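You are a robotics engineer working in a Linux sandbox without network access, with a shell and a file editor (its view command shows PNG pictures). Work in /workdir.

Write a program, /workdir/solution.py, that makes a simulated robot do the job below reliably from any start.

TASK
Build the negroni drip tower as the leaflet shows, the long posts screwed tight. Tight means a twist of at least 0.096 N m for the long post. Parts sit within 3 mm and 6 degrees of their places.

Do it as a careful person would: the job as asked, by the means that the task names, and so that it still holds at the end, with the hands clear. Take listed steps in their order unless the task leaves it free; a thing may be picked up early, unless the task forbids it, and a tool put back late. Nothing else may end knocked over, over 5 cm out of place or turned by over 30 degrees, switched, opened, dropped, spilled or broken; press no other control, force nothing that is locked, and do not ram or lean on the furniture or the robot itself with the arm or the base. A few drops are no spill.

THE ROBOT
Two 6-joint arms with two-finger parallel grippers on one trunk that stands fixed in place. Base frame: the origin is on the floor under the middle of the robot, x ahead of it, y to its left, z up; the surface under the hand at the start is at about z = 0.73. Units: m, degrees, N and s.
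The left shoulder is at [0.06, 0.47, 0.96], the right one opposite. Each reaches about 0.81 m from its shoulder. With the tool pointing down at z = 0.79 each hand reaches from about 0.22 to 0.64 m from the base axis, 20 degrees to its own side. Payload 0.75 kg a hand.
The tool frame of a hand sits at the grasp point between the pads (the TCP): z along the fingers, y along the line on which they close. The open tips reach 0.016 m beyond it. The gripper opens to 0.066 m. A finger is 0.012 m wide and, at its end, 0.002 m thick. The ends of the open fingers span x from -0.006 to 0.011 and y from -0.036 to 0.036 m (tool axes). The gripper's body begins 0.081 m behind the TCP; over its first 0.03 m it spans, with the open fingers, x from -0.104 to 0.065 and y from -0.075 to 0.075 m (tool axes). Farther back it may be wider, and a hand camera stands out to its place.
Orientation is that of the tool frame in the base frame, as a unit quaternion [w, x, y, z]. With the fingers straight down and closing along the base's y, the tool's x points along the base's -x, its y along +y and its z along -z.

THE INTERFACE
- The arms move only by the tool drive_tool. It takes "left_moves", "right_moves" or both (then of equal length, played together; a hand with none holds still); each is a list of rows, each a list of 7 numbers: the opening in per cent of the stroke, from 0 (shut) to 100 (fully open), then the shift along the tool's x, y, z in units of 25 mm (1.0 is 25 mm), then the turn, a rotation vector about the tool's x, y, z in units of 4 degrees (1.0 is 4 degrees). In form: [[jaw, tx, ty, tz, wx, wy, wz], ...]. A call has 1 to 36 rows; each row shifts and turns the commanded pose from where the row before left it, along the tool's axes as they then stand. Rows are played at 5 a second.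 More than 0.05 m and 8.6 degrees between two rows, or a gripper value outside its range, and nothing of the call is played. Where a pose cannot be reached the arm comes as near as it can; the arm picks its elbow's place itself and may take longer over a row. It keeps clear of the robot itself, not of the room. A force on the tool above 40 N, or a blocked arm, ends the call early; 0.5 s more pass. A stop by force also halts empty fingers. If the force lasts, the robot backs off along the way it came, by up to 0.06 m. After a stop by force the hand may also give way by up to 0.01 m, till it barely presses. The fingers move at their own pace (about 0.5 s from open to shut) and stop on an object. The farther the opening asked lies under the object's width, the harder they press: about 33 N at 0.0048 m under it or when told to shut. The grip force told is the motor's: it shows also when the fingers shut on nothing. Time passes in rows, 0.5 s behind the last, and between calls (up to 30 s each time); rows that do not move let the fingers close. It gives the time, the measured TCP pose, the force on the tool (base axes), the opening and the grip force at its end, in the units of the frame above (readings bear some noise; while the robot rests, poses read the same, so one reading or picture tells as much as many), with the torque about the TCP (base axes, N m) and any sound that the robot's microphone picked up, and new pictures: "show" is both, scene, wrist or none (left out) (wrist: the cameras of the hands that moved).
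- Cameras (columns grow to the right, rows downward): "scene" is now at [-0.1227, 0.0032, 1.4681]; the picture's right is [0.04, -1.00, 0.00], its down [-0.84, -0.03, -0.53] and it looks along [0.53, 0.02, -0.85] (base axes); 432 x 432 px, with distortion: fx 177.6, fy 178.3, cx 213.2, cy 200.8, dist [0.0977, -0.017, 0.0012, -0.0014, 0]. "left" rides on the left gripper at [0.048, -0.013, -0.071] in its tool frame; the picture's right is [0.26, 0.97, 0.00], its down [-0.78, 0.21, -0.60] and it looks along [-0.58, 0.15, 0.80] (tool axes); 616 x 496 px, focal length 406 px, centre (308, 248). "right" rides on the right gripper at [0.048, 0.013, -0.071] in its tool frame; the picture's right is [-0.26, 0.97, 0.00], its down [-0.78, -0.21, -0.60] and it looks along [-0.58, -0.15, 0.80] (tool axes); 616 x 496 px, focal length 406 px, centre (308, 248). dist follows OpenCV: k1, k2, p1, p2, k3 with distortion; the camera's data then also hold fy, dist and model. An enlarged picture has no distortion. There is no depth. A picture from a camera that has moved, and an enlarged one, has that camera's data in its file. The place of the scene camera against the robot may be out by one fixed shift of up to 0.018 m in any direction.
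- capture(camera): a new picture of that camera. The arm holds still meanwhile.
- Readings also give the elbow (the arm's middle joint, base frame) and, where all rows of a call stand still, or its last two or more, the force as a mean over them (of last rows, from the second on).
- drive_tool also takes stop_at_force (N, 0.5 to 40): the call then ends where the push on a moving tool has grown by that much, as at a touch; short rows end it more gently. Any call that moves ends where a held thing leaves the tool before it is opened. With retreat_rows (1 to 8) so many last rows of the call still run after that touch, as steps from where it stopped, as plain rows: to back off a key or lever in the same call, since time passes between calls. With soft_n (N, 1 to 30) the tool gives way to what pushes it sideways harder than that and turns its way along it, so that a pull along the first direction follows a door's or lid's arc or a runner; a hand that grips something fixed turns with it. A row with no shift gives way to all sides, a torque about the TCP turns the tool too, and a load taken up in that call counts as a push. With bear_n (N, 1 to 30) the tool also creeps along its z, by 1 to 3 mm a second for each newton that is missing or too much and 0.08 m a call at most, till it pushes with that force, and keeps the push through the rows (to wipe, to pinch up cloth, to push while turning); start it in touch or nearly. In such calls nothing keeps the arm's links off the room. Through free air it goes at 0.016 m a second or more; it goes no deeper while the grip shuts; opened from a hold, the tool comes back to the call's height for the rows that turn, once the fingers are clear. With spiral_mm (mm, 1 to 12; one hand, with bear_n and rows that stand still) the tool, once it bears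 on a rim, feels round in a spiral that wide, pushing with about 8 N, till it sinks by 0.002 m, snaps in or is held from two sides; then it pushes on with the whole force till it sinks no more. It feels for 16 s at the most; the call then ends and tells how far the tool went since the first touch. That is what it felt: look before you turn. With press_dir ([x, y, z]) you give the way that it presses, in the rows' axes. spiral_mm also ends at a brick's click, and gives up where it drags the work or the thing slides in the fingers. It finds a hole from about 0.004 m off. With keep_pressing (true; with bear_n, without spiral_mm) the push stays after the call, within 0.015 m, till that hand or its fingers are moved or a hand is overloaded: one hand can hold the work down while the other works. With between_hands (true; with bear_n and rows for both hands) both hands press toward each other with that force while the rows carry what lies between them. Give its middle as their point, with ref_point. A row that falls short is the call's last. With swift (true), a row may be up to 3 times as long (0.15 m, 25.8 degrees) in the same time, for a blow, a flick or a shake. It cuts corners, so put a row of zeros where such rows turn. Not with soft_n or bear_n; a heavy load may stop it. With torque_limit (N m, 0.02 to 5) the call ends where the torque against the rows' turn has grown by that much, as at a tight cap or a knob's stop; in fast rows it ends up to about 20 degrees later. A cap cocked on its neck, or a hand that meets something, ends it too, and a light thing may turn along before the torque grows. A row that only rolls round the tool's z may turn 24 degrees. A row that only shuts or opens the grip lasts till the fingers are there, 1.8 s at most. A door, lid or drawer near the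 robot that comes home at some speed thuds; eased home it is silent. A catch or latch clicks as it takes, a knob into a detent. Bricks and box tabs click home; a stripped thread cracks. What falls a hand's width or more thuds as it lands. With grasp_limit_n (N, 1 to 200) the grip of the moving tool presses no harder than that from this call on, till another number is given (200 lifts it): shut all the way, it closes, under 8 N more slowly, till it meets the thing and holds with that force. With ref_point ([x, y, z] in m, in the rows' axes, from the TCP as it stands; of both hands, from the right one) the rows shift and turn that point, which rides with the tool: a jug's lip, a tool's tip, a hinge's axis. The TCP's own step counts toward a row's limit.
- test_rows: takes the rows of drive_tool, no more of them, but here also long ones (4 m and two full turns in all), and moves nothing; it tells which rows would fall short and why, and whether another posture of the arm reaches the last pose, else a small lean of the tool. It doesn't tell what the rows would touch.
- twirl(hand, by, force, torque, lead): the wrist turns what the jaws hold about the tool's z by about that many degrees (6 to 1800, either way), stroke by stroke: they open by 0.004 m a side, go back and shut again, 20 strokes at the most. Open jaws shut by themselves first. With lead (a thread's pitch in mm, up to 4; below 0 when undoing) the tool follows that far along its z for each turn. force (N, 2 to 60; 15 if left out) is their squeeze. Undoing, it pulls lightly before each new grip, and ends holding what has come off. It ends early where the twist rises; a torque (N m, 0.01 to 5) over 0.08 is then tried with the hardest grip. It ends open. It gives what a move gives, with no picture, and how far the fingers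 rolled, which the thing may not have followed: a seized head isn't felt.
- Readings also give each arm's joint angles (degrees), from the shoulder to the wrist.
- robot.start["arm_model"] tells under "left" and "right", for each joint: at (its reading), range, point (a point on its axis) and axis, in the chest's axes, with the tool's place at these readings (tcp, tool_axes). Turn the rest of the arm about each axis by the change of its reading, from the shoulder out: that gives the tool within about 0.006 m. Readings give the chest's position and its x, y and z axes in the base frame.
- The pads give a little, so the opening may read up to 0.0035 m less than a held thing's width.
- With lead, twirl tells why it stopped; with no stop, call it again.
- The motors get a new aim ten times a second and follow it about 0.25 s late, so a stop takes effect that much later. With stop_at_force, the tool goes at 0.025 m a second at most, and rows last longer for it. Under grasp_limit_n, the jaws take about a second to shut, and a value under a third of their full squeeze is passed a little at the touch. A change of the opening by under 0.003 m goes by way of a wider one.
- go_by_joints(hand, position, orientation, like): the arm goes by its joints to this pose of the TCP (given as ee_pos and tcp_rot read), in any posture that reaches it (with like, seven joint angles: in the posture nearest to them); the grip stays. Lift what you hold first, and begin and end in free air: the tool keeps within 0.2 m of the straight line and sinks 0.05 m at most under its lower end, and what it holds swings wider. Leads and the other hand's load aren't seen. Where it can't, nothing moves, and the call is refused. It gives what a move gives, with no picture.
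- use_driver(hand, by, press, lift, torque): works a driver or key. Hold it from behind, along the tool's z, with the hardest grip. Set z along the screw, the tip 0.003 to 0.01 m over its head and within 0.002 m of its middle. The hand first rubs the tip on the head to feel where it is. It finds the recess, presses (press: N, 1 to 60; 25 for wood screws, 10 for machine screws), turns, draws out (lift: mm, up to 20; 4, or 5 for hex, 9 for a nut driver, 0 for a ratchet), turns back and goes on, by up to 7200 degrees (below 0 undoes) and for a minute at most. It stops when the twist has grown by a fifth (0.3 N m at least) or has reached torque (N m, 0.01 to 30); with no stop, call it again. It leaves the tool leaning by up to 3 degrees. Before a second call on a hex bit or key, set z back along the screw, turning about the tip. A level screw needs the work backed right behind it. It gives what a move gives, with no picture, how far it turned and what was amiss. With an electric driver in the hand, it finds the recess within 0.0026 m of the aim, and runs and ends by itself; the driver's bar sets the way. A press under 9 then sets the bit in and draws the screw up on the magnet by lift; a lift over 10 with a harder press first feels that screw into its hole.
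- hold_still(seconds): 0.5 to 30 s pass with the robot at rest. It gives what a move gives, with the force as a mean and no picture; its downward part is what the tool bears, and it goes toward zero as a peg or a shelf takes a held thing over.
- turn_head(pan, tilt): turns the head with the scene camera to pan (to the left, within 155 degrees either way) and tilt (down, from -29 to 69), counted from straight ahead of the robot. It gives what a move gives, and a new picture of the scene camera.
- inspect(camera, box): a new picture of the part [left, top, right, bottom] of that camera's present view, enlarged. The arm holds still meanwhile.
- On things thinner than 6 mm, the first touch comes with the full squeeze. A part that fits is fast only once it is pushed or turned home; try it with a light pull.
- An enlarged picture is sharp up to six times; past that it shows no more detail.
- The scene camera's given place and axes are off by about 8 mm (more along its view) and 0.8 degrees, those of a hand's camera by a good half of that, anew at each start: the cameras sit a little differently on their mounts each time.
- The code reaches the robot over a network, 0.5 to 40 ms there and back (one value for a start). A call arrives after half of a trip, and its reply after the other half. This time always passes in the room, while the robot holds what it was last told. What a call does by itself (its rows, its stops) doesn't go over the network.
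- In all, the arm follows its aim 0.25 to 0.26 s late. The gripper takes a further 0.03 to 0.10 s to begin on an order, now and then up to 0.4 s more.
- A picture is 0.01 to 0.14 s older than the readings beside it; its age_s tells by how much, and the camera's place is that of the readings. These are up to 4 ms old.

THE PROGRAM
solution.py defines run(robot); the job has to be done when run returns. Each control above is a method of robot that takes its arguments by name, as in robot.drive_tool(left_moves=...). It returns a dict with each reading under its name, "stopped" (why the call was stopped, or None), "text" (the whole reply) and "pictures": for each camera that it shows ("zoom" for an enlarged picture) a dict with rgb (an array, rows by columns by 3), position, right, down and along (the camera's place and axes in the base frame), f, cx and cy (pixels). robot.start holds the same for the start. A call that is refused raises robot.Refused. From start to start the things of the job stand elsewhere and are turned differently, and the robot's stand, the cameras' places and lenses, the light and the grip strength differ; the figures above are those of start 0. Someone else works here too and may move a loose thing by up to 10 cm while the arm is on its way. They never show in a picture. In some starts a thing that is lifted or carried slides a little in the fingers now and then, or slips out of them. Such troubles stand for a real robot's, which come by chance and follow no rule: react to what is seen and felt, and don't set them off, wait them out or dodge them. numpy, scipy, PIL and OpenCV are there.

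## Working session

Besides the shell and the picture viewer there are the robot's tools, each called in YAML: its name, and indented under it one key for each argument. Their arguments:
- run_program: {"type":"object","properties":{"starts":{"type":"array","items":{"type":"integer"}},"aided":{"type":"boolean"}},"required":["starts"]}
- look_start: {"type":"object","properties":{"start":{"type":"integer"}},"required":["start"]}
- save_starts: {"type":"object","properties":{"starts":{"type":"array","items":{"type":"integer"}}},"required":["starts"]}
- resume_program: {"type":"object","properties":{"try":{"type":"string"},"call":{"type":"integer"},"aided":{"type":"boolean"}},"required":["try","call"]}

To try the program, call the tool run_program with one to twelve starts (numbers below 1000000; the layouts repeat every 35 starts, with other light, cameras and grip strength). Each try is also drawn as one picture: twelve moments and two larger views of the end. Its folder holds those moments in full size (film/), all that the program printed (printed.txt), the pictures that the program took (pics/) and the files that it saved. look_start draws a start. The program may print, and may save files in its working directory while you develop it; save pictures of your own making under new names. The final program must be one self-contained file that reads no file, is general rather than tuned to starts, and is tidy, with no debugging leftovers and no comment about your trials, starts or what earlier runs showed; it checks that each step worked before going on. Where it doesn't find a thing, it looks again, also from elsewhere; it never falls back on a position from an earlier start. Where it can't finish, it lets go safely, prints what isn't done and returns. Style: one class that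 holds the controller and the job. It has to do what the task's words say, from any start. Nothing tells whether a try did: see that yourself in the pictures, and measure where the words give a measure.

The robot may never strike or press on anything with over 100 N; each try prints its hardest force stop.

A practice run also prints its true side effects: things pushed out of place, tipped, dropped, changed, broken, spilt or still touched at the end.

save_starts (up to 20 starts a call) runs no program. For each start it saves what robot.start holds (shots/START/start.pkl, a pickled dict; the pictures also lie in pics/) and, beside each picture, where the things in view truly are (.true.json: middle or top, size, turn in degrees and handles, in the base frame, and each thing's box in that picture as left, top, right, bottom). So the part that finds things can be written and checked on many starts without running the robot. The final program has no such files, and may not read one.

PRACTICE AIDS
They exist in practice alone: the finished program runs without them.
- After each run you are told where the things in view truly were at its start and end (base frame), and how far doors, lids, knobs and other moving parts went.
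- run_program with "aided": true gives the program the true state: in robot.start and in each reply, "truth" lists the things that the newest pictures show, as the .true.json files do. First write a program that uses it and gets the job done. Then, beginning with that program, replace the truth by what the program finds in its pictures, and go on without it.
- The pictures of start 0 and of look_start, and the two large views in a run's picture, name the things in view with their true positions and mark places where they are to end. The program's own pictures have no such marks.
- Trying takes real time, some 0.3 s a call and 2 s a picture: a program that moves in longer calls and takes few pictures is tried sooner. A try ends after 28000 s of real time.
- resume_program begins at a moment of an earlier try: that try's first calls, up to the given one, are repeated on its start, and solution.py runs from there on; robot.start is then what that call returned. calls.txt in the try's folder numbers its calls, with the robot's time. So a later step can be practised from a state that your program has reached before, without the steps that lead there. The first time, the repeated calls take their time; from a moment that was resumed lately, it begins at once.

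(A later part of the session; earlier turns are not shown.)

```bash
cd /workdir && grep -v "^  go\|^  see\|^left\|^right\|^scene\|slid" runs/049_start31/log.txt | sed -n '/install..basket.. call 572/,$p' | cut -c1-200 | awk '/lower/{printf "%s ", $4; next}{print}' | tail -50; tail -22 runs/049_start31/log.txt | cut -c1-200; grep -n "def lose" -A22 src/*.py | grep -v "c_motion" | cut -c1-170
```

```text
install['basket'] call 572 t=1377.7 cpu=286
  held right tilt 20 gap 44.6 cost 2
47.2 47.4 47.3 47.5 47.4 47.7 48.1 46.7 48.6 49.2 withdraw[] call 695 t=1557.5 cpu=298
put_down['basket'] call 697 t=1559.9 cpu=298
1.1 survey[] call 709 t=1595.1 cpu=299
  find_all 720 missing []
  find_all 720 missing []
scan[2] call 720 t=None cpu=300
work[] call 720 t=None cpu=300
install['basket'] call 720 t=None cpu=302
  held right tilt 20 gap 44.3 cost 3
47.4 47.4 47.4 47.4 47.4 47.9 48.0 48.5 49.2 withdraw[] call 840 t=1772.3 cpu=311
put_down['basket'] call 842 t=1774.5 cpu=311
0.7 survey[] call 855 t=1810.9 cpu=313
  find_all 866 missing []
  find_all 866 missing []
scan[2] call 866 t=None cpu=314
work[] call 866 t=None cpu=314
install['basket'] call 866 t=None cpu=316
  held right tilt 20 gap 44.6 cost 3
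47.2 47.1 47.2 47.5 47.3 47.5 47.7 47.9 48.0 48.3 46.7 49.0 !! call 1011 install['basket'] Failure the basket does not go into its place ['install', 'place']
withdraw[] call 1011 t=2019.1 cpu=328
put_down['basket'] call 1013 t=2020.9 cpu=328
0.7   ex 1025 basket [ 360 -157  748] err[-1 -1  0] t0/0
survey[] call 1027 t=2059.0 cpu=332
  find_all 1038 missing []
  find_all 1038 missing []
scan[2] call 1038 t=None cpu=335
work[] call 1038 t=None cpu=335
install['basket'] call 1038 t=None cpu=338
  held right tilt 20 gap 44.6 cost 2
47.2 47.2 47.3 47.5 47.6 47.3 47.9 47.7 48.1 46.8 48.6 48.9 !! call 1183 install['basket'] Failure the basket does not go into its place ['install', 'place']
withdraw[] call 1183 t=2271.3 cpu=351
put_down['basket'] call 1185 t=2273.1 cpu=351
0.4 survey[] call 1197 t=2305.3 cpu=352
  find_all 1208 missing []
  find_all 1208 missing []
scan[2] call 1208 t=None cpu=354
work[] call 1208 t=None cpu=354
install['basket'] call 1208 t=None cpu=356
  held right tilt 20 gap 44.6 cost 3
47.2 47.5 47.4 47.6 47.5 47.5 48.0 48.0 48.0 47.1 48.4 49.1 !! call 1355 install['basket'] Failure the basket does not go into its place ['install', 'place']
withdraw[] call 1355 t=2519.2 cpu=369
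  CALL 1358 drive_tool | None | right hand out of reach, approached as far as the arm can: row 1 (row 1: the arm can't take that pose from this posture; short by 0.0 m and 4.0 degrees) | right joints 
  CALL 1360 drive_tool | None | right joints allow a turn about the tool's z of: [170.0, -170.0] | heard: thud
END calls 1361 pics 414 cpu 369 wall 2751 undone ['basket', 'spreader', 'short post 1', 'short post 2', 'pale shelf', 'finial 1', 'finial 2', 'valve', 'reservoir', 'lid'] MB 418
OFF ['funnel[-1 -2  0] t0 y0(old)', 'short post[ 150  145 -126] t0 y0', 'finial[  14   91 -234] t0 y0', 'short post[ 121   92 -126] t0 y0', 'finial[ 183  358 -234] t0 y0', 'pale shelf[ 108  223 -210] 
  go 1349 r 1 q [ 63  24  93 -17  16  20] err [ 0.64  1.65 15.83] 1.70 F [-3.5 -2.5 20.7] gap 41.8
  go 1350 r 1 q [ 63  24  93 -17  16  20] err [ 0.74  1.65 16.33] 1.70 F [-4.3 -5.8 18.5] gap 41.8
  go 1351 r 16 q [ 63  25  94 -19  14  22] err [-0.8   1.55 12.22] 1.23 F [ 1.4 10.3  9.6] gap 38.5
  see 1352 right basket:0.18/0.0
  see 1352 right basket:0.48/9.5
  slid 1352 basket [1.5 5.4 18.2 y75 t133.8]
  go 1353 r 16 q [ 63  26  92 -13  17  16] err [ 1.61  2.64 20.21] 2.17 F [ 1.   8.3 14.6] gap 38.2
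  see 1354 right basket:0.52/0.1
  see 1354 right basket:0.74/8.7
  slid 1354 basket [1.8 5.4 9.3 y76 t131.1]
  lower 1354 basket 49.1
  go 1355 r 1 q [ 63  25  92 -14  16  18] err [0.56 0.76 6.33] 0.65 F [-0.6  2.8 16. ] gap 38.2
!! call 1355 install['basket'] Failure the basket does not go into its place ['install', 'place']
withdraw[] call 1355 t=2519.2 cpu=369
  CALL 1358 drive_tool | None | right hand out of reach, approached as far as the arm can: row 1 (row 1: the arm can't take that pose from this posture; short by 0.0 m and 4.0 degrees) | right joints 
  CALL 1360 drive_tool | None | right joints allow a turn about the tool's z of: [170.0, -170.0] | heard: thud
  go 1361 r 42 q [ -5 -21 114   0  87   0] err [-5.45 -2.18 -7.88] 2.42 F [6.1 0.  2. ] gap 54.4
left off [-0.81 -0.43  0.32  2.66  0.54 -0.91] stand [-0.2   0.16] [ 2.05  2.05 -0.21] mount [-0.03  0.12  0.08] [-0.58 -0.09  6.75]
right off [ 0.21 -0.14 -0.49 -0.81  0.74  0.01] stand [0.03 0.52] [-0.98 -0.23  0.71] mount [0.03 0.3  0.03] [-2.2  -1.21  0.54]
scene [-0.23  0.14 -0.22] [3.34 2.96 3.98]
END calls 1361 pics 414 cpu 369 wall 2751 undone ['basket', 'spreader', 'short post 1', 'short post 2', 'pale shelf', 'finial 1', 'finial 2', 'valve', 'reservoir', 'lid'] MB 418
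OFF ['funnel[-1 -2  0] t0 y0(old)', 'short post[ 150  145 -126] t0 y0', 'finial[  14   91 -234] t0 y0', 'short post[ 121   92 -126] t0 y0', 'finial[ 183  358 -234] t0 y0', 'pale shelf[ 108  223 -210] 
--
src/e_survey.py:168:    def lose(self, name):
src/e_survey.py-169-        """Takes a thing as lost. Where it was last is the first place to look."""
src/e_survey.py-170-        thing = self.things[name]
src/e_survey.py-171-        thing.hints = [self.where(name), *thing.hints[:2]]
src/e_survey.py-172-        self.put(name, self.where(name), np.zeros(6))
src/e_survey.py-173-        thing.lost = True
src/e_survey.py-174-
src/e_survey.py-175-    def miss(self, name):
src/e_survey.py-176-        self.lose(name)
src/e_survey.py-177-        raise Failure(f"the {name} is not where it was")
src/e_survey.py-178-
src/e_survey.py-179-    def accept(self, view, name, frame):
src/e_survey.py-180-        """Takes a thing as found. Where it touches another, it may lean on it or stand on it."""
src/e_survey.py-181-        form, hints = self.things[name].shape, self.things[name].hints
src/e_survey.py-182-        if not form.round and hints and frame[:3, 0] @ hints[0][:3, 0] < 0:
src/e_survey.py-183-            frame = frame @ turn(2, np.pi)
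src/e_survey.py-184-        propped = (form.round or name in SHELVES and hints) and self.nearness(name, frame, self.known()) < 3
src/e_survey.py-185-        lying = 10 * DEG < tilt_of(frame) < 170 * DEG
src/e_survey.py-186-        lean = (5 if propped or lying else 0.2) * DEG
src/e_survey.py-187-        spin = 8 * DEG if lying or not form.round or name == "valve" else 0
src/e_survey.py-188-        self.put(name, frame, [lean, lean, spin, 30, 30, 9 if propped else 2 if lying else 0.2])
src/e_survey.py-189-        self.observe(view, [name], least=0, most=2.5 + form.radius / 40)
src/e_survey.py-190-        if name in ("chamber", "reservoir") and lying:
```

```bash
cd /workdir && ls src dev && wc -l src/*.py && cat dev/ed.py && cat dev/mk.sh && cat dev/y9.py
```

```text
dev:
at.py
c1.py
c2.py
c3.py
cal1.py
cal2.py
cal2b.py
cal3.py
cal4.py
cr.py
d1.py
e1.py
e2.py
e3.py
e4.py
ed.py
fake.py
fing.py
fr1.py
fr2.py
fr3.py
g1.py
g2.py
g3.py
grip2.py
hooks.py
j1.py
j2.py
j3.py
j4.py
k1.py
k2.py
k3.py
k4.py
k5.py
k6.py
k7.py
k8.py
kin.py
lg.sh
lib.py
lint.py
m1.py
mk.sh
ov.py
p1.py
p2.py
p3.py
p4.py
p5.py
pl.py
plot.py
pnp0.py
prof.py
r1.py
s1.py
s2.py
s3.py
s4.py
s5.py
s6.py
sheet.py
show3.py
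show4.py
t1.py
t2.py
t3.py
t4.py
v1.py
v2.py
v3.py
v4.py
v5.py
v6.py
vis.py
vl.py
x1.py
x10.py
x11.py
x12.py
x13.py
x14.py
x15.py
x16.py
x2.py
x3.py
x4.py
x5.py
x6.py
x7.py
x8.py
x9.py
y1.py
y2.py
y3.py
y4.py
y5.py
y6.py
y7.py
y8.py
y9.py

src:
a_geometry.py
b_sight.py
c_motion.py
d_hands.py
e_survey.py
f_plans.py
g_job.py
z_run.py
   449 src/a_geometry.py
   446 src/b_sight.py
   197 src/c_motion.py
   366 src/d_hands.py
   470 src/e_survey.py
   190 src/f_plans.py
   370 src/g_job.py
     4 src/z_run.py
  2492 total
def sub(f,a,b,n=1):
    f=f if '/' in f else __import__('glob').glob(f'/workdir/src/{f}_*.py')[0]
    s=open(f).read();assert s.count(a)>=1,(f,a);assert n==0 or s.count(a)==1,('many',f,a);open(f,'w').write(s.replace(a,b))
def cut(f,a,b,new):
    "replace from the start of a up to (not including) b"
    f=f if '/' in f else __import__('glob').glob(f'/workdir/src/{f}_*.py')[0]
    s=open(f).read();i=s.index(a);j=s.index(b,i+1) if b else len(s);open(f,'w').write(s[:i]+new+s[j:])
#!/bin/bash
# usage: mk.sh main.py  -> solution.py with dev hooks
cd /workdir; cat src/[a-y]_*.py dev/hooks.py dev/$1 > solution.py; python3 -m py_compile solution.py
exec(open('/workdir/dev/vl.py').read())
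out=pickle.load(open('/tmp/glass.pkl','rb'));wrong={20,22,40,42,59,62,64,70,72,95,96}
def tip(b,v,frame):
    camera=b.locate_camera(v.camera)[0];eye=apply(inverse(frame),camera[:3,3]);across=unit(np.cross(UP,eye))
    points=np.linspace(-15,15,13)[:,None]*across+np.arange(-14,14.1,.5)[:,None,None]*UP
    profile=sample(v.image[...,0],project(v,camera,apply(frame,points)))
    closed=cv2.morphologyEx(profile,cv2.MORPH_CLOSE,np.ones((19,1),np.uint8))
    d=(closed-profile)[12:-12].max(0)
    return np.median(d)
def stem(b,v,frame):
    camera=b.locate_camera(v.camera)[0];eye=apply(inverse(frame),camera[:3,3]);across=unit(np.cross(UP,eye))
    points=np.arange(-26,26.1,.5)[:,None,None]*across+np.linspace(3,15,13)[:,None]*UP
    im=sample(v.image,project(v,camera,apply(frame,points)))
    profile=np.median(im[...,0],axis=1);slope=np.abs(profile[3:]-profile[:-3])
    return min(slope[9:24].max(),slope[-24:-9].max())
for k,(run,n,name,e) in enumerate(out):
    if name!='chamber' or k==61: continue
    b,v=vload(f'{run}/vw/{n:04d}.pkl',True);F=b.where(name);G=F@shift(z=79)@turn(0,np.pi)
    if k in wrong: F,G=G,F
    eye=apply(inverse(F),b.locate_camera(v.camera)[0][:3,3])-UP*40
    print(k,run,n,'side %.2f'%unit(eye)[2],'tip %.2f %.2f'%(tip(b,v,F),tip(b,v,G)),'stem %.3f %.3f'%(stem(b,v,F),stem(b,v,G)))
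for n in (380,386,390,393,399,404):
    b,v=vload(f'049_start31/vw/{n:04d}.pkl',True);G=b.where('chamber');F=G@shift(z=79)@turn(0,np.pi)
    eye=apply(inverse(F),b.locate_camera(v.camera)[0][:3,3])-UP*40
    print(n,'side %.2f'%unit(eye)[2],'tip %.2f %.2f'%(tip(b,v,F),tip(b,v,G)),'stem %.3f %.3f'%(stem(b,v,F),stem(b,v,G)))
```

```bash
cd /workdir && cat src/e_survey.py
```

```text
    # ------------------------------------------------------------ finding things

    def enlarge(self, middle):
        """An enlarged picture of the scene camera about a sight line, given by its slopes to the right and down."""
        lens, square = self.scene.lens, np.dot(middle, middle)
        k1, k2 = lens["dist"][:2]
        pixel = np.array(middle) * (1 + k1 * square + k2 * square ** 2) * lens["f"] + (lens["cx"], lens["cy"])
        reach = int(TILE * (1 + 2 * k1 * square) * lens["f"]) + 1
        pixel = np.clip(pixel, reach, np.array(lens["rgb"].shape[1::-1]) - reach).astype(int)
        return self.robot.inspect(camera="scene", box=np.r_[pixel - reach, pixel + reach].tolist())["pictures"]["zoom"]

    def panorama(self):
        """A sharp view of the whole table, put together from enlarged pictures of the scene camera."""
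        for hand in SIDE:
            self.park(hand)
        self.scene.lens = self.robot.turn_head(pan=0, tilt=50)["pictures"]["scene"]
        self.view_of("scene", self.scene.lens)
        extent = project(Record(f=1.0, centre=0.0), self.scene.given, WORKSPACE)
        low, high, f = extent.min(0), extent.max(0), 950.0
        size = tuple(((high - low) * f).astype(int))
        total, weights = np.zeros((size[1], size[0], 3), np.float32), np.full((size[1], size[0], 1), 1e-20, np.float32)
        middles = [np.linspace(a + TILE, b - TILE, int(np.ceil((b - a - 2 * TILE) / (1.8 * TILE))) + 1)
                   for a, b in zip(low, high)]
        for middle in itertools.product(*middles):
            tile = self.enlarge(middle)
            scale = f / tile["f"]
            warp = np.c_[scale * np.eye(2), -low * f - scale * (np.array([tile["cx"], tile["cy"]]) - 0.5)]
            window = np.outer(*(np.bartlett(count) ** 4 for count in tile["rgb"].shape[:2]))
            weight = cv2.warpAffine(window.astype(np.float32), warp, size)[..., None]
            total += weight * cv2.warpAffine(tile["rgb"], warp, size, flags=cv2.INTER_CUBIC, borderMode=cv2.BORDER_REPLICATE)
            weights += weight
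        rgb = np.round(total / weights).astype(np.uint8)
        return Record(camera="scene", rgb=rgb, image=colours(rgb), f=f, centre=-low * f)

    def over_table(self, points):
        """How far points lie inside the edge of the table, as far as the scene camera shows it."""
        camera = self.locate_camera("scene")[0]
        rays = self.table_rays @ camera[:3, :3].T
        corners = camera[:3, 3] + rays * (TABLE - camera[2, 3]) / np.minimum(rays[:, 2:], -1e-3)
        sides = ConvexHull(corners[:, :2]).equations
        return -(points[..., :2] @ sides[:, :2].T + sides[:, 2]).max(-1)

    def sort_colours(self, view):
        """Gives a view its material maps, less what the known things explain."""
        view.materials = material_maps(view.image)
        if view.camera == "scene":
            contours = cv2.findContours(cv2.erode((view.materials["table"] > 0.9).astype(np.uint8), np.ones((5, 5))),
                                        cv2.RETR_EXTERNAL, cv2.CHAIN_APPROX_SIMPLE)[0]
            large = np.vstack([contour for contour in contours if cv2.contourArea(contour) > 5000])
            corners = cv2.approxPolyDP(cv2.convexHull(large), 2, True)[:, 0]
            self.table_rays = np.c_[(corners - view.centre) / view.f, np.ones(len(corners))]
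            table = cv2.fillConvexPoly(np.zeros(view.image.shape[:2], np.float32), corners, 1)
            for material in ("paper", "steel", "china", "glass"):
                view.materials[material] *= table
        view.unexplained = {material: suited.copy() for material, suited in view.materials.items()}
        for name in self.known(but=["shelf rest"]):
            if self.in_view(view, name):
                self.explain(view, name)

    def explain(self, view, name):
        """Wipes a found thing out of the maps, so that no search starts within it."""
        form = self.things[name].shape
        pixels = project(view, self.locate_camera(view.camera)[0], apply(self.where(name), form.body.points))
        outline = cv2.convexHull(np.clip(pixels, -9999, 9999).astype(np.int32))
        region = cv2.dilate(cv2.fillConvexPoly(np.zeros(view.image.shape[:2], np.uint8), outline, 1), np.ones((5, 5))) > 0
        its_own = region & (cv2.dilate(view.materials[form.material], np.ones((3, 3))) > 0.5)
        for material, suited in view.unexplained.items():
            if material == form.material or {material, form.material} <= {"dark wood", "copper", "brass", "steel"}:
                suited[region] = 0
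            elif "glass" not in (material, form.material):
                suited[its_own] = 0

    def floors(self, name):
        """The heights on which a thing may rest, each with the board that bears it. Only a stray one is sought on boards."""
        if not self.things[name].hints:
            return [(TABLE + RAIL * (name in SHELVES), None)]
        return [(TABLE, None)] + [(self.where(board)[2, 3] + self.things[board].shape.height, board) for board in self.boards()]

    def within(self, board, points):
        """Whether points lie over or under a board."""
        corners, local = self.things[board].shape.body.points, apply(inverse(self.where(board)), points)
        return (np.abs(local[..., :2]) < corners.max(0)[:2] + 4).all(-1)

    def seeds(self, view, form, suited, level, floor, board):
        """Places on a floor over which, at this level, the picture suits a shape's material."""
        camera = self.locate_camera(view.camera)[0]
        xs, ys = np.meshgrid(np.arange(160, 880, 3.0), np.arange(-720, 780, 3.0))
        points = np.stack([xs, ys, 0 * xs + floor + level], axis=-1)
        seen = sample(np.pad(suited, 1), project(view, camera, points) + 1) * ((points - camera[:3, 3]) @ camera[:3, 2] > 30)
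        seen *= self.within(board, points) if board else (self.over_table(points) > 0) | (xs < 230)
        screens = [(PLATE, np.eye(4))] + [(SHAPES[name].body, self.where(name)) for name in self.known() if name == "leaflet"]
        for body, frame in screens + (self.bodies(view.camera)[:2] if view.camera in SIDE else []):
            back, some = inverse(frame), seen > 0
            seen[some] *= ~behind(body, apply(back, camera[:3, 3]), apply(back, points[some]), 6.0)
        much, result = cv2.GaussianBlur(seen, (0, 0), min(form.radius / 7, 20)), []
        while len(result) < (3 if board else 6) * (1 + form.glass) and much.max() > 0.1:
            row, column = np.unravel_index(much.argmax(), much.shape)
            result.append(points[row, column] * (1, 1, 0) + floor * UP)
            cv2.circle(much, (int(column), int(row)), int(form.radius / (3 if form.round and not form.glass else 4) + 3), 0, -1)
        return result

    def sweep(self, view, name, seed, suited, rests):
        """Tries a thing in each resting pose all round a place. Gives the best score and pose."""
        thing, camera = self.things[name], self.locate_camera(view.camera)[0]
        form, scale = thing.shape, view.f / norm(seed - camera[:3, 3])
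        reach = 0.4 * form.radius + 9
        steps = np.linspace(-reach, reach, 31)
        offsets = np.array([(x, y) for x in steps for y in steps if np.hypot(x, y) <= reach], np.float32)
        middle, margin = project(view, camera, seed + form.centre * UP), 1.35 * scale * (reach + form.radius)
        low = np.maximum(middle - margin, 0).astype(int)
        high = np.minimum(middle + margin, view.image.shape[1::-1]).astype(int)
        if (high - low).min() < 12:
            return 0.0, None
        crop = np.s_[low[1]:high[1], low[0]:high[0]]
        maps = edge_maps(view.image[crop], min(scale, CLOSE_UP), 3 if form.glass else 1)
        field = np.pad(spread(maps, max(1.0, 0.9 * scale * (steps[1] - steps[0]))), ((0, 0), (1, 1), (1, 1)))
        material = np.pad(suited[crop], 1)

        def pixels_of(points):
            pixels = [project(view, camera, points + step) for step in (0, (1, 0, 0), (0, 1, 0))]
            at = pixels[0] - low + 1.5 + np.tensordot(offsets, np.array(pixels[1:]) - pixels[0], 1)
            at = np.clip(at, 0, high - low + 1).astype(int)
            return at[..., 1], at[..., 0]

        best = 0.0, None
        for rest in rests:
            thing.frame = shift(*seed) @ rest
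            mirroring = form.material == "steel" and tilt_of(rest) > 15 * DEG
            probes = stroke((0, 0, 2), (0, 0, form.height - 6), 2)[0] if mirroring else form.inside
            colour = np.ones(1) if form.glass else material[pixels_of(apply(thing.frame, probes))].mean(1)
            outline = self.outline(view, name, occlusion=form.round) if colour.max() > 0.3 else None
            if outline and len(outline.points) >= (60 if form.glass else 15):
                planes = map_index(self.trace(view, outline).normals, outline.looks)
                edges = field[(planes, *pixels_of(apply(thing.frame, outline.points)))].mean(1)
                scores = 2 * edges * (0.6 + 0.4 * outline.share) * np.minimum(colour / (0.7 if form.round else 0.9), 1)
                if scores.max() > best[0]:
                    best = scores.max(), shift(*offsets[scores.argmax()]) @ thing.frame
        return best

    def nearness(self, name, frame, others):
        """The distance from a thing at this pose to the nearest of the others; below 0 where they overlap."""
        points, result = apply(frame, self.things[name].shape.points), 99.0
        for other in others:
            body, local = self.things[other].shape.body, apply(inverse(self.where(other)), points)
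            result = min(result, (local @ body.planes[:, :3].T + body.planes[:, 3]).max(1).min())
        return result

    def could_rest(self, name, frame):
        """Whether a thing at this pose is borne by something, leans only where it touches, and is not sunk in a board."""
        form, others = self.things[name].shape, self.known(but=[name])
        points, sunk = apply(frame, form.points), 0.0
        for board in set(self.boards()) - {name}:
            for piece in self.things[board].shape.pieces:
                sunk += np.mean(distance_to(piece, apply(inverse(self.where(board) @ piece.frame), points)) < -3)
        steady = any(abs(tilt_of(frame) - tilt) < 9 * DEG for tilt in (0, *form.rests)) and points[:, 2].min() < TABLE + 8
        return sunk < 0.25 and points[:, 2].min() > TABLE - 6 and (steady or self.nearness(name, frame, others) < 6)

    def too_deep(self, name, frame):
        """Whether a part at this pose would lie within a part of the tower, and lower than its own seat."""
        seated = [other for other in self.tower() if self.things[other].shape.round]
        lowest = apply(frame, self.things[name].shape.points)[:, 2].min()
        return name in SEATS and lowest < TABLE + SEATS[name][1] - 4 and self.nearness(name, frame, seated) < -7

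    def known(self, but=()):
        return [name for name, thing in self.things.items() if not thing.lost and name not in but]

    def lose(self, name):
        """Takes a thing as lost. Where it was last is the first place to look."""
        thing = self.things[name]
        thing.hints = [self.where(name), *thing.hints[:2]]
        self.put(name, self.where(name), np.zeros(6))
        thing.lost = True

    def miss(self, name):
        self.lose(name)
        raise Failure(f"the {name} is not where it was")

    def accept(self, view, name, frame):
        """Takes a thing as found. Where it touches another, it may lean on it or stand on it."""
        form, hints = self.things[name].shape, self.things[name].hints
        if not form.round and hints and frame[:3, 0] @ hints[0][:3, 0] < 0:
            frame = frame @ turn(2, np.pi)
        propped = (form.round or name in SHELVES and hints) and self.nearness(name, frame, self.known()) < 3
        lying = 10 * DEG < tilt_of(frame) < 170 * DEG
        lean = (5 if propped or lying else 0.2) * DEG
        spin = 8 * DEG if lying or not form.round or name == "valve" else 0
        self.put(name, frame, [lean, lean, spin, 30, 30, 9 if propped else 2 if lying else 0.2])
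        self.observe(view, [name], least=0, most=2.5 + form.radius / 40)
        if name in ("chamber", "reservoir") and lying:
            self.tell_ends(view, name)
        if form.round and not form.glass and name != "valve" and view.camera in SIDE:
            self.try_reversed(view, name, [lean, lean, 0, 5, 5, 2])
        if name == "valve" and view.camera in SIDE:
            self.find_knob(view, gain=2)
        self.explain(view, name)

    def evidence(self, view, outline, chosen=slice(None)):
        """How many of an outline's points a view bears out, less those that it does not."""
        if len(outline.points[chosen]) == 0:
            return 0.0
        trace = self.trace(view, outline)
        offsets, strength = find_edges(view.image, trace.pixels[chosen], trace.normals[chosen], outline.looks[chosen],
                                       outline.scale, 2 + int(outline.scale / 2))
        return np.sum(np.minimum(strength / 0.08, 1) / (1 + (offsets / outline.scale * 1.2) ** 2) - 0.45)

    def try_reversed(self, view, name, deviations):
        """Fits a standing or lying part end for end as well, and keeps the fit that the view bears out better."""
        form, frame, state = self.things[name].shape, self.where(name), self.saved()
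        standing = abs(frame[2, 2]) > 0.98 and max(form.leanings, default=0) > 3

        def merit():
            axis = apply(self.where(name), stroke((0, 0, 2), (0, 0, form.height - 2), 2)[0])
            bare = sample(view.materials["table"], project(view, self.locate_camera(view.camera)[0], axis)[None]).mean()
            return self.evidence(view, self.outline(view, name)) - 150 * bare

        if standing or abs(frame[2, 2]) < 0.15:
            before = merit()
            self.put(name, frame @ shift(z=form.height if standing else sum(form.band)) @ turn(0, np.pi), deviations)
            self.observe(view, [name], least=0, most=8)
            if merit() < before + 3:
                self.restore(state)

    def knob_score(self, view):
        """How well a view bears out the valve's dark knob: above 0 where it shows, below 0 where it should but does not."""
        outline = self.outline(view, "valve")
        head = outline.points[:, 0] > 21
        if apply(self.where("valve"), (22, 0, 24))[2] < TABLE:
            return -20.0
        if head.sum() < 6:
            return 0.0
        score, pixels = self.evidence(view, outline, outline.points[:, 0] > 15.5), self.trace(view, outline).pixels[head]
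        brightness, _, yellow, _ = np.median(sample(view.image, (pixels + pixels.mean(0))[None] / 2)[0], axis=0)
        return score if brightness < np.log(115) and yellow < 0.8 else min(score, 0) - 8

    def find_knob(self, view, gain):
        """Turns the valve about its axis where a view speaks by this gain for another place of its knob."""
        state, valve, scores = self.saved(), self.things["valve"], []
        frame, spins = self.grasp_of("valve"), wrap(np.arange(120) * 3 * DEG)
        self.mean[valve.index] = 0
        for spin in spins:
            valve.frame = frame @ turn(2, spin)
            knob_way = self.where("valve")[:3, 0]
            raised = tilt_of(self.where("valve")) > 45 * DEG and knob_way[2] > 0
            scores.append(self.knob_score(view) - 3 * raised + 0.2 * knob_way @ self.locate_camera(view.camera)[0][:3, 2])
        self.restore(state)
        if max(scores) > np.array(scores)[np.abs(spins) < 5 * DEG].max() + gain:
            self.put("valve", frame @ turn(2, spins[np.argmax(scores)]), [2 * DEG] * 3 + [1.5] * 3, valve.parent)
            self.observe(view, ["valve"], least=0)

    def aim_knob(self, view):
        """Turns the valve finely to where a view shows its knob. Gives whether that is clear, as it is not from the side."""
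        spin, scores = self.things["valve"].index[2], []
        spins = self.mean[spin] + np.arange(-24, 25) * 0.5 * DEG
        for angle in spins:
            self.mean[spin] = angle
            scores.append(self.knob_score(view))
        scores = np.convolve(scores, np.bartlett(9) / 4, "same")
        self.mean[spin] = spins[scores.argmax() if scores.max() > 3 else len(spins) // 2]
        eye = apply(inverse(self.where("valve")), self.locate_camera(view.camera)[0][:3, 3])
        return scores.max() > 3 and abs(unit(eye)[1]) < 0.5

    def tell_ends(self, view, name):
        """Turns a lying glass end for end where need be: from the side, its shoulder is darker than its mouth."""
        frame, camera = self.where(name), self.locate_camera(view.camera)[0]
        mouth, shoulder = self.things[name].shape.pieces[0].rims[:2]
        eye = apply(inverse(frame), camera[:3, 3]) - UP * (mouth[1] + shoulder[1]) / 2

        def darkness(radius, height, _):
            points = ring(radius, height, 2)[0]
            points = points[points @ unit(eye * (1, 1, 0)) > 10] + np.arange(-5, 5.1, 0.5)[:, None, None] * UP
            across = sample(view.image[..., 0], project(view, camera, apply(frame, points)))
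            return np.median(np.median(across, axis=0) - across.min(0))

        if view.camera in SIDE and abs(unit(eye)[2]) < 0.26 and darkness(*mouth) > 1.3 * darkness(*shoulder):
            self.put(name, frame @ shift(z=mouth[1] + shoulder[1]) @ turn(0, np.pi), [2 * DEG] * 3 + [2] * 3)
            self.observe(view, [name], least=0)

    def candidates(self, view, name, wanted, near):
        """Scores and poses for a lost thing: near a given pose, else where it has been and anywhere in the view."""
        thing, form = self.things[name], self.things[name].shape
        yaws = {"leaflet": range(-126, -54, 3), "long block": range(0, 360, 3), "rack": range(0, 360, 3),
                "valve": range(0, 360, 10)}.get(name, [0] if form.round else range(0, 180, 3))
        suited = np.maximum(view.materials[form.material], 0.0 if near is None else 0.5 - 0.5 * view.materials["table"])
        hints, finds = thing.hints if near is None else [near], []
        middles = [apply(hint, form.centre) for hint in hints]
        self.forget(thing.index, np.zeros(6))

        def places(level):
            for floor, board in self.floors(name):
                colour = view.materials[form.material] if board else view.unexplained[form.material]
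                seeds = [middle * (1, 1, 0) + floor * UP for middle in middles if not board or self.within(board, middle)]
                if near is None or thing.hints:
                    seeds += [seed for seed in self.seeds(view, form, colour, level, floor, board)
                              if near is None or 10 < norm(seed[:2] - middles[0][:2]) < 60]
                yield from ((seed, colour if near is None else suited) for seed in seeds)

        def attempt(places, rests, weight):
            for place in places:
                score, frame = self.sweep(view, name, *place, rests)
                least = 0.27 if (form.glass or name == "leaflet") and view.camera == "scene" else 0.38
                if middles:
                    score -= np.clip((min(norm((place[0] - middle)[:2]) for middle in middles) - 130) / 1000, 0, 0.15)
                if view.camera == "scene" and any(norm((place[0] - decoy)[:2]) < 45 for decoy in thing.decoys):
                    score /= 2
                if score > least and (not thing.hints or self.could_rest(name, frame)):
                    finds.append((score, 1.0 if tilt_of(frame) < 0.2 else weight, frame))
            return sum(score > 0.8 for score, _, _ in finds) >= wanted

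        def tilted(tilts, step):
            return [resting(form, tilt, yaw * DEG) for tilt in tilts for yaw in range(0, 360, step if tilt < 3 else 360)]

        weight = 0.85 if name in TIPPY or thing.hints else 0.55
        for hint, middle in zip(hints, middles):
            foot = middle * (1, 1, 0) + UP * apply(hint, form.points)[:, 2].min()
            spins = yaws if form.round else range(-12, 13, 3)
            attempt([(foot, suited)], [shift(*-foot) @ hint @ turn(2, spin * DEG) for spin in spins], weight)
        if not attempt(places(form.level), [resting(form, 0, yaw * DEG) for yaw in yaws], weight) and form.round:
            lying = list(places(min(form.level, form.pieces[0].profile[:, 0].max())))
            enough = attempt(lying, tilted(form.rests, 12 if form.radius < 45 else 5), weight)
            if not enough and thing.hints and view.camera in SIDE:
                attempt([place for place in lying if self.nearness(name, shift(*place[0]), self.known()) < form.radius],
                        tilted(np.arange(18, 170, 18) * DEG, 20), 0.75)
        return [(score * weight, form, frame) for score, weight, frame in finds]

    def find(self, view, names, near=None):
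        """Looks for those of these things that are lost, and accepts the clearest finds first."""
        lost, finds = [name for name in names if self.things[name].lost], []
        for name in lost:
            twins = [other for other in lost if self.things[other].kind == self.things[name].kind]
            if name == twins[0] or self.things[name].hints:
                finds += self.candidates(view, name, len(twins), near)
        for score, form, frame in sorted(finds, key=lambda entry: -entry[0]):
            name = next((name for name in lost if self.things[name].lost and self.things[name].shape is form), None)
            rivals = [other for other in self.known() if other in lost or self.things[other].shape is form
                      or self.things[other].shape.glass and form.glass
                      or self.things[other].shape.round and self.things[other].parent is None]
            if name and self.nearness(name, frame, rivals) > -7 and not self.too_deep(name, frame):
                self.accept(view, name, frame)
                self.things[name].lost = self.too_deep(name, self.where(name))

    def unload_rack(self, view):
        """From here on the rack and its four posts count as things of their own."""
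        rack = self.things["rack"]
        rack.kind, rack.shape = "rack", SHAPES["rack"]
        for name, (x, z) in RACKED.items():
            self.put(name, self.where("rack") @ shift(x, 0, z), [0.3 * DEG, 0.3 * DEG, 0, 2, 2, 0.2])
        for name, support in self.observe(view, [*RACKED, "rack"], least=0.5).items():
            if name in RACKED and support is not None and support < 0.5:
                self.lose(name)
        self.sort_colours(view)

    def find_all(self, view):
        """Looks for everything that is lost in one view, from the large things to the small."""
        for names in (["leaflet"], ["base", "pale shelf", "long block"], ["rack"]):
            self.find(view, names)
        if self.things["rack"].kind == "full rack" and not self.things["rack"].lost:
            self.unload_rack(view)
        for names in (["dark shelf", "small block"], [*RACKED],
                      ["spreader", "basket", "lid", "funnel", "valve", "finial 1", "finial 2"],
                      ["flask", "chamber", "reservoir"]):
            self.find(view, names)
        if self.things["shelf rest"].lost and not any(self.things[name].lost for name in SHELVES):
            dark, pale = (self.where(name) for name in SHELVES)
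            middle = (dark[:3, 3] + pale[:3, 3]) / 2 - RAIL * UP
            self.put("shelf rest", pose(dark[:3, :3], middle), [0, 0, 2 * DEG, 8, 8, 0.2])
            self.observe(view, ["shelf rest"], most=4)

    def support(self, view, name):
        """The share of a thing's outline that a view bears out. The estimate stays as it is."""
        return self.observe(view, [name], least=np.inf)[name] or 0.0

    def examine(self, name):
        """Finds a loose part afresh from close by, till two views agree on its pose. Else it is lost again."""
        thing, form, last_way = self.things[name], self.things[name].shape, -UP
        needed, shown = (CLEAR[form.material] - 0.01 * len(thing.decoys)) * bool(thing.hints), 0.0
        for _ in range(6 if name == "valve" else 4):
            before = self.where(name)
            lying = tilt_of(before) > 70 * DEG
            best_angle = np.pi / 2 if lying else (40 if form.glass else 30) * DEG

            def merit(way):
                return (0.3 * way[2] - abs(np.arccos(way @ before[:3, 2]) - best_angle) - max(0, 0.35 - norm(way - last_way))
                        + 0.5 * (name == "valve") * way @ before[:3, 0])

            view = self.look_at(apply(before, form.inside[:12]), merit, name)
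            last_way = unit(self.locate_camera(view.camera)[0][:3, 3] - before[:3, 3])
            thing.lost = True
            self.sort_colours(view)
            self.find(view, [name], near=before)
            change = inverse(before) @ self.where(name)
            agreed = not thing.lost and norm(apply(change, form.centre) - form.centre) < 5 and tilt_of(change) < 8 * DEG
            shown = 0.0 if thing.lost else max(shown * agreed, self.support(view, name))
            agreed = agreed and shown >= needed
            if thing.lost or agreed and (name != "valve" or abs(yaw_of(change)) < 12 * DEG and self.knob_score(view) > 2.5):
                break
        if not agreed:
            thing.lost = True
            thing.decoys.append(apply(before, form.centre))

    def find_label(self):
        """Finds out which of the base's long sides bears the brass label."""
        contrast = {}
        for side in (-1, 1):
            points = apply(self.where("base"), [(x, 60 * side, z) for x in range(-60, 61, 3) for z in (10, 13, 16)])
            way = self.where("base")[:3, :3] @ unit(np.array([0, side, 1.0]))
            view = self.look_at(points, lambda toward: -norm(toward - way), "base")
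            camera, along = self.locate_camera(view.camera)[0], np.abs(np.repeat(range(-60, 61, 3), 3))
            seen = ~np.any(self.hidden(view, camera[:3, 3], points, "base"), axis=0)
            yellow = sample(view.image[..., 2] - view.image[..., 1], project(view, camera, points)[None])[0]
            middle, ends = yellow[seen & (along <= 30)], yellow[seen & (along > 41)]
            contrast[side] = np.median(middle) - np.median(ends) if min(len(middle), len(ends)) > 8 else 0.22
            if contrast[side] > 0.35:
                break
        self.label_side = max(contrast, key=contrast.get)

    def missing(self):
        return [name for name in ("base", *SEATS) if self.things[name].lost]

    def scan(self, count):
        """Searches with the hands' cameras from so many places, first where the lost things were last."""
        hints = [hint[:3, 3] for name in self.missing() for hint in self.things[name].hints[:1]]
        hints += [decoy for name in self.missing() for decoy in self.things[name].decoys[-1:]]
        places = [np.array([x, y, TABLE + 30]) for x in (250, 450, 620) for y in range(-510, 700, 170)]
        places.sort(key=lambda place: min([norm(place - hint) for hint in hints], default=place[0]))
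        for place in (hints + places)[:count]:
            lost = self.missing()
            if not lost:
                return
            view = self.look_at(place[None], lambda way: -abs(way[2] - 0.85), distance=290)
            self.sort_colours(view)
            self.find_all(view)
            self.examine_all(lost)

    def examine_all(self, names):
        for name in sorted(names, key=lambda name: self.where(name)[1, 3]):
            thing, frame = self.things[name], self.where(name)
            racked = name in RACKED and tilt_of(frame) < 3 * DEG and self.nearness(name, frame, ["rack"]) < 3
            if not thing.lost and (thing.shape.round or name in SHELVES and thing.hints) and not racked:
                self.examine(name)

    def absent(self, view, name):
        """Whether a thing does not show in the panorama where it should."""
        least = 0.2 if self.things[name].shape.glass else 0.4
        return self.outline(view, name).share > 0.6 and (self.observe(view, [name], least=0.9)[name] or 0.0) < least

    def survey(self):
        """Checks that all things are where they were, and searches ever more widely for those that are not."""
        for count in (2, 8, 28):
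            view = self.panorama()
            for name in self.known(but=FIXTURES):
                if self.things[name].parent is None and self.absent(view, name):
                    self.lose(name)
            self.sort_colours(view)
            for _ in range(2):
                lost = self.missing()
                self.find_all(view)
                if not self.calibrated and not self.things["base"].lost:
                    self.doubt_layout()
                    for hand in SIDE:
                        self.calibrate(hand)
                    self.calibrated = True
                self.examine_all(lost)
            self.scan(count)
            if not self.missing():
                for name in self.uncovered():
                    if self.things[name].kind not in ("long post", "chamber") and self.absent(view, name):
                        self.check_seat(name)
                return
        raise Hopeless("not found: " + ", ".join(self.missing()))
```

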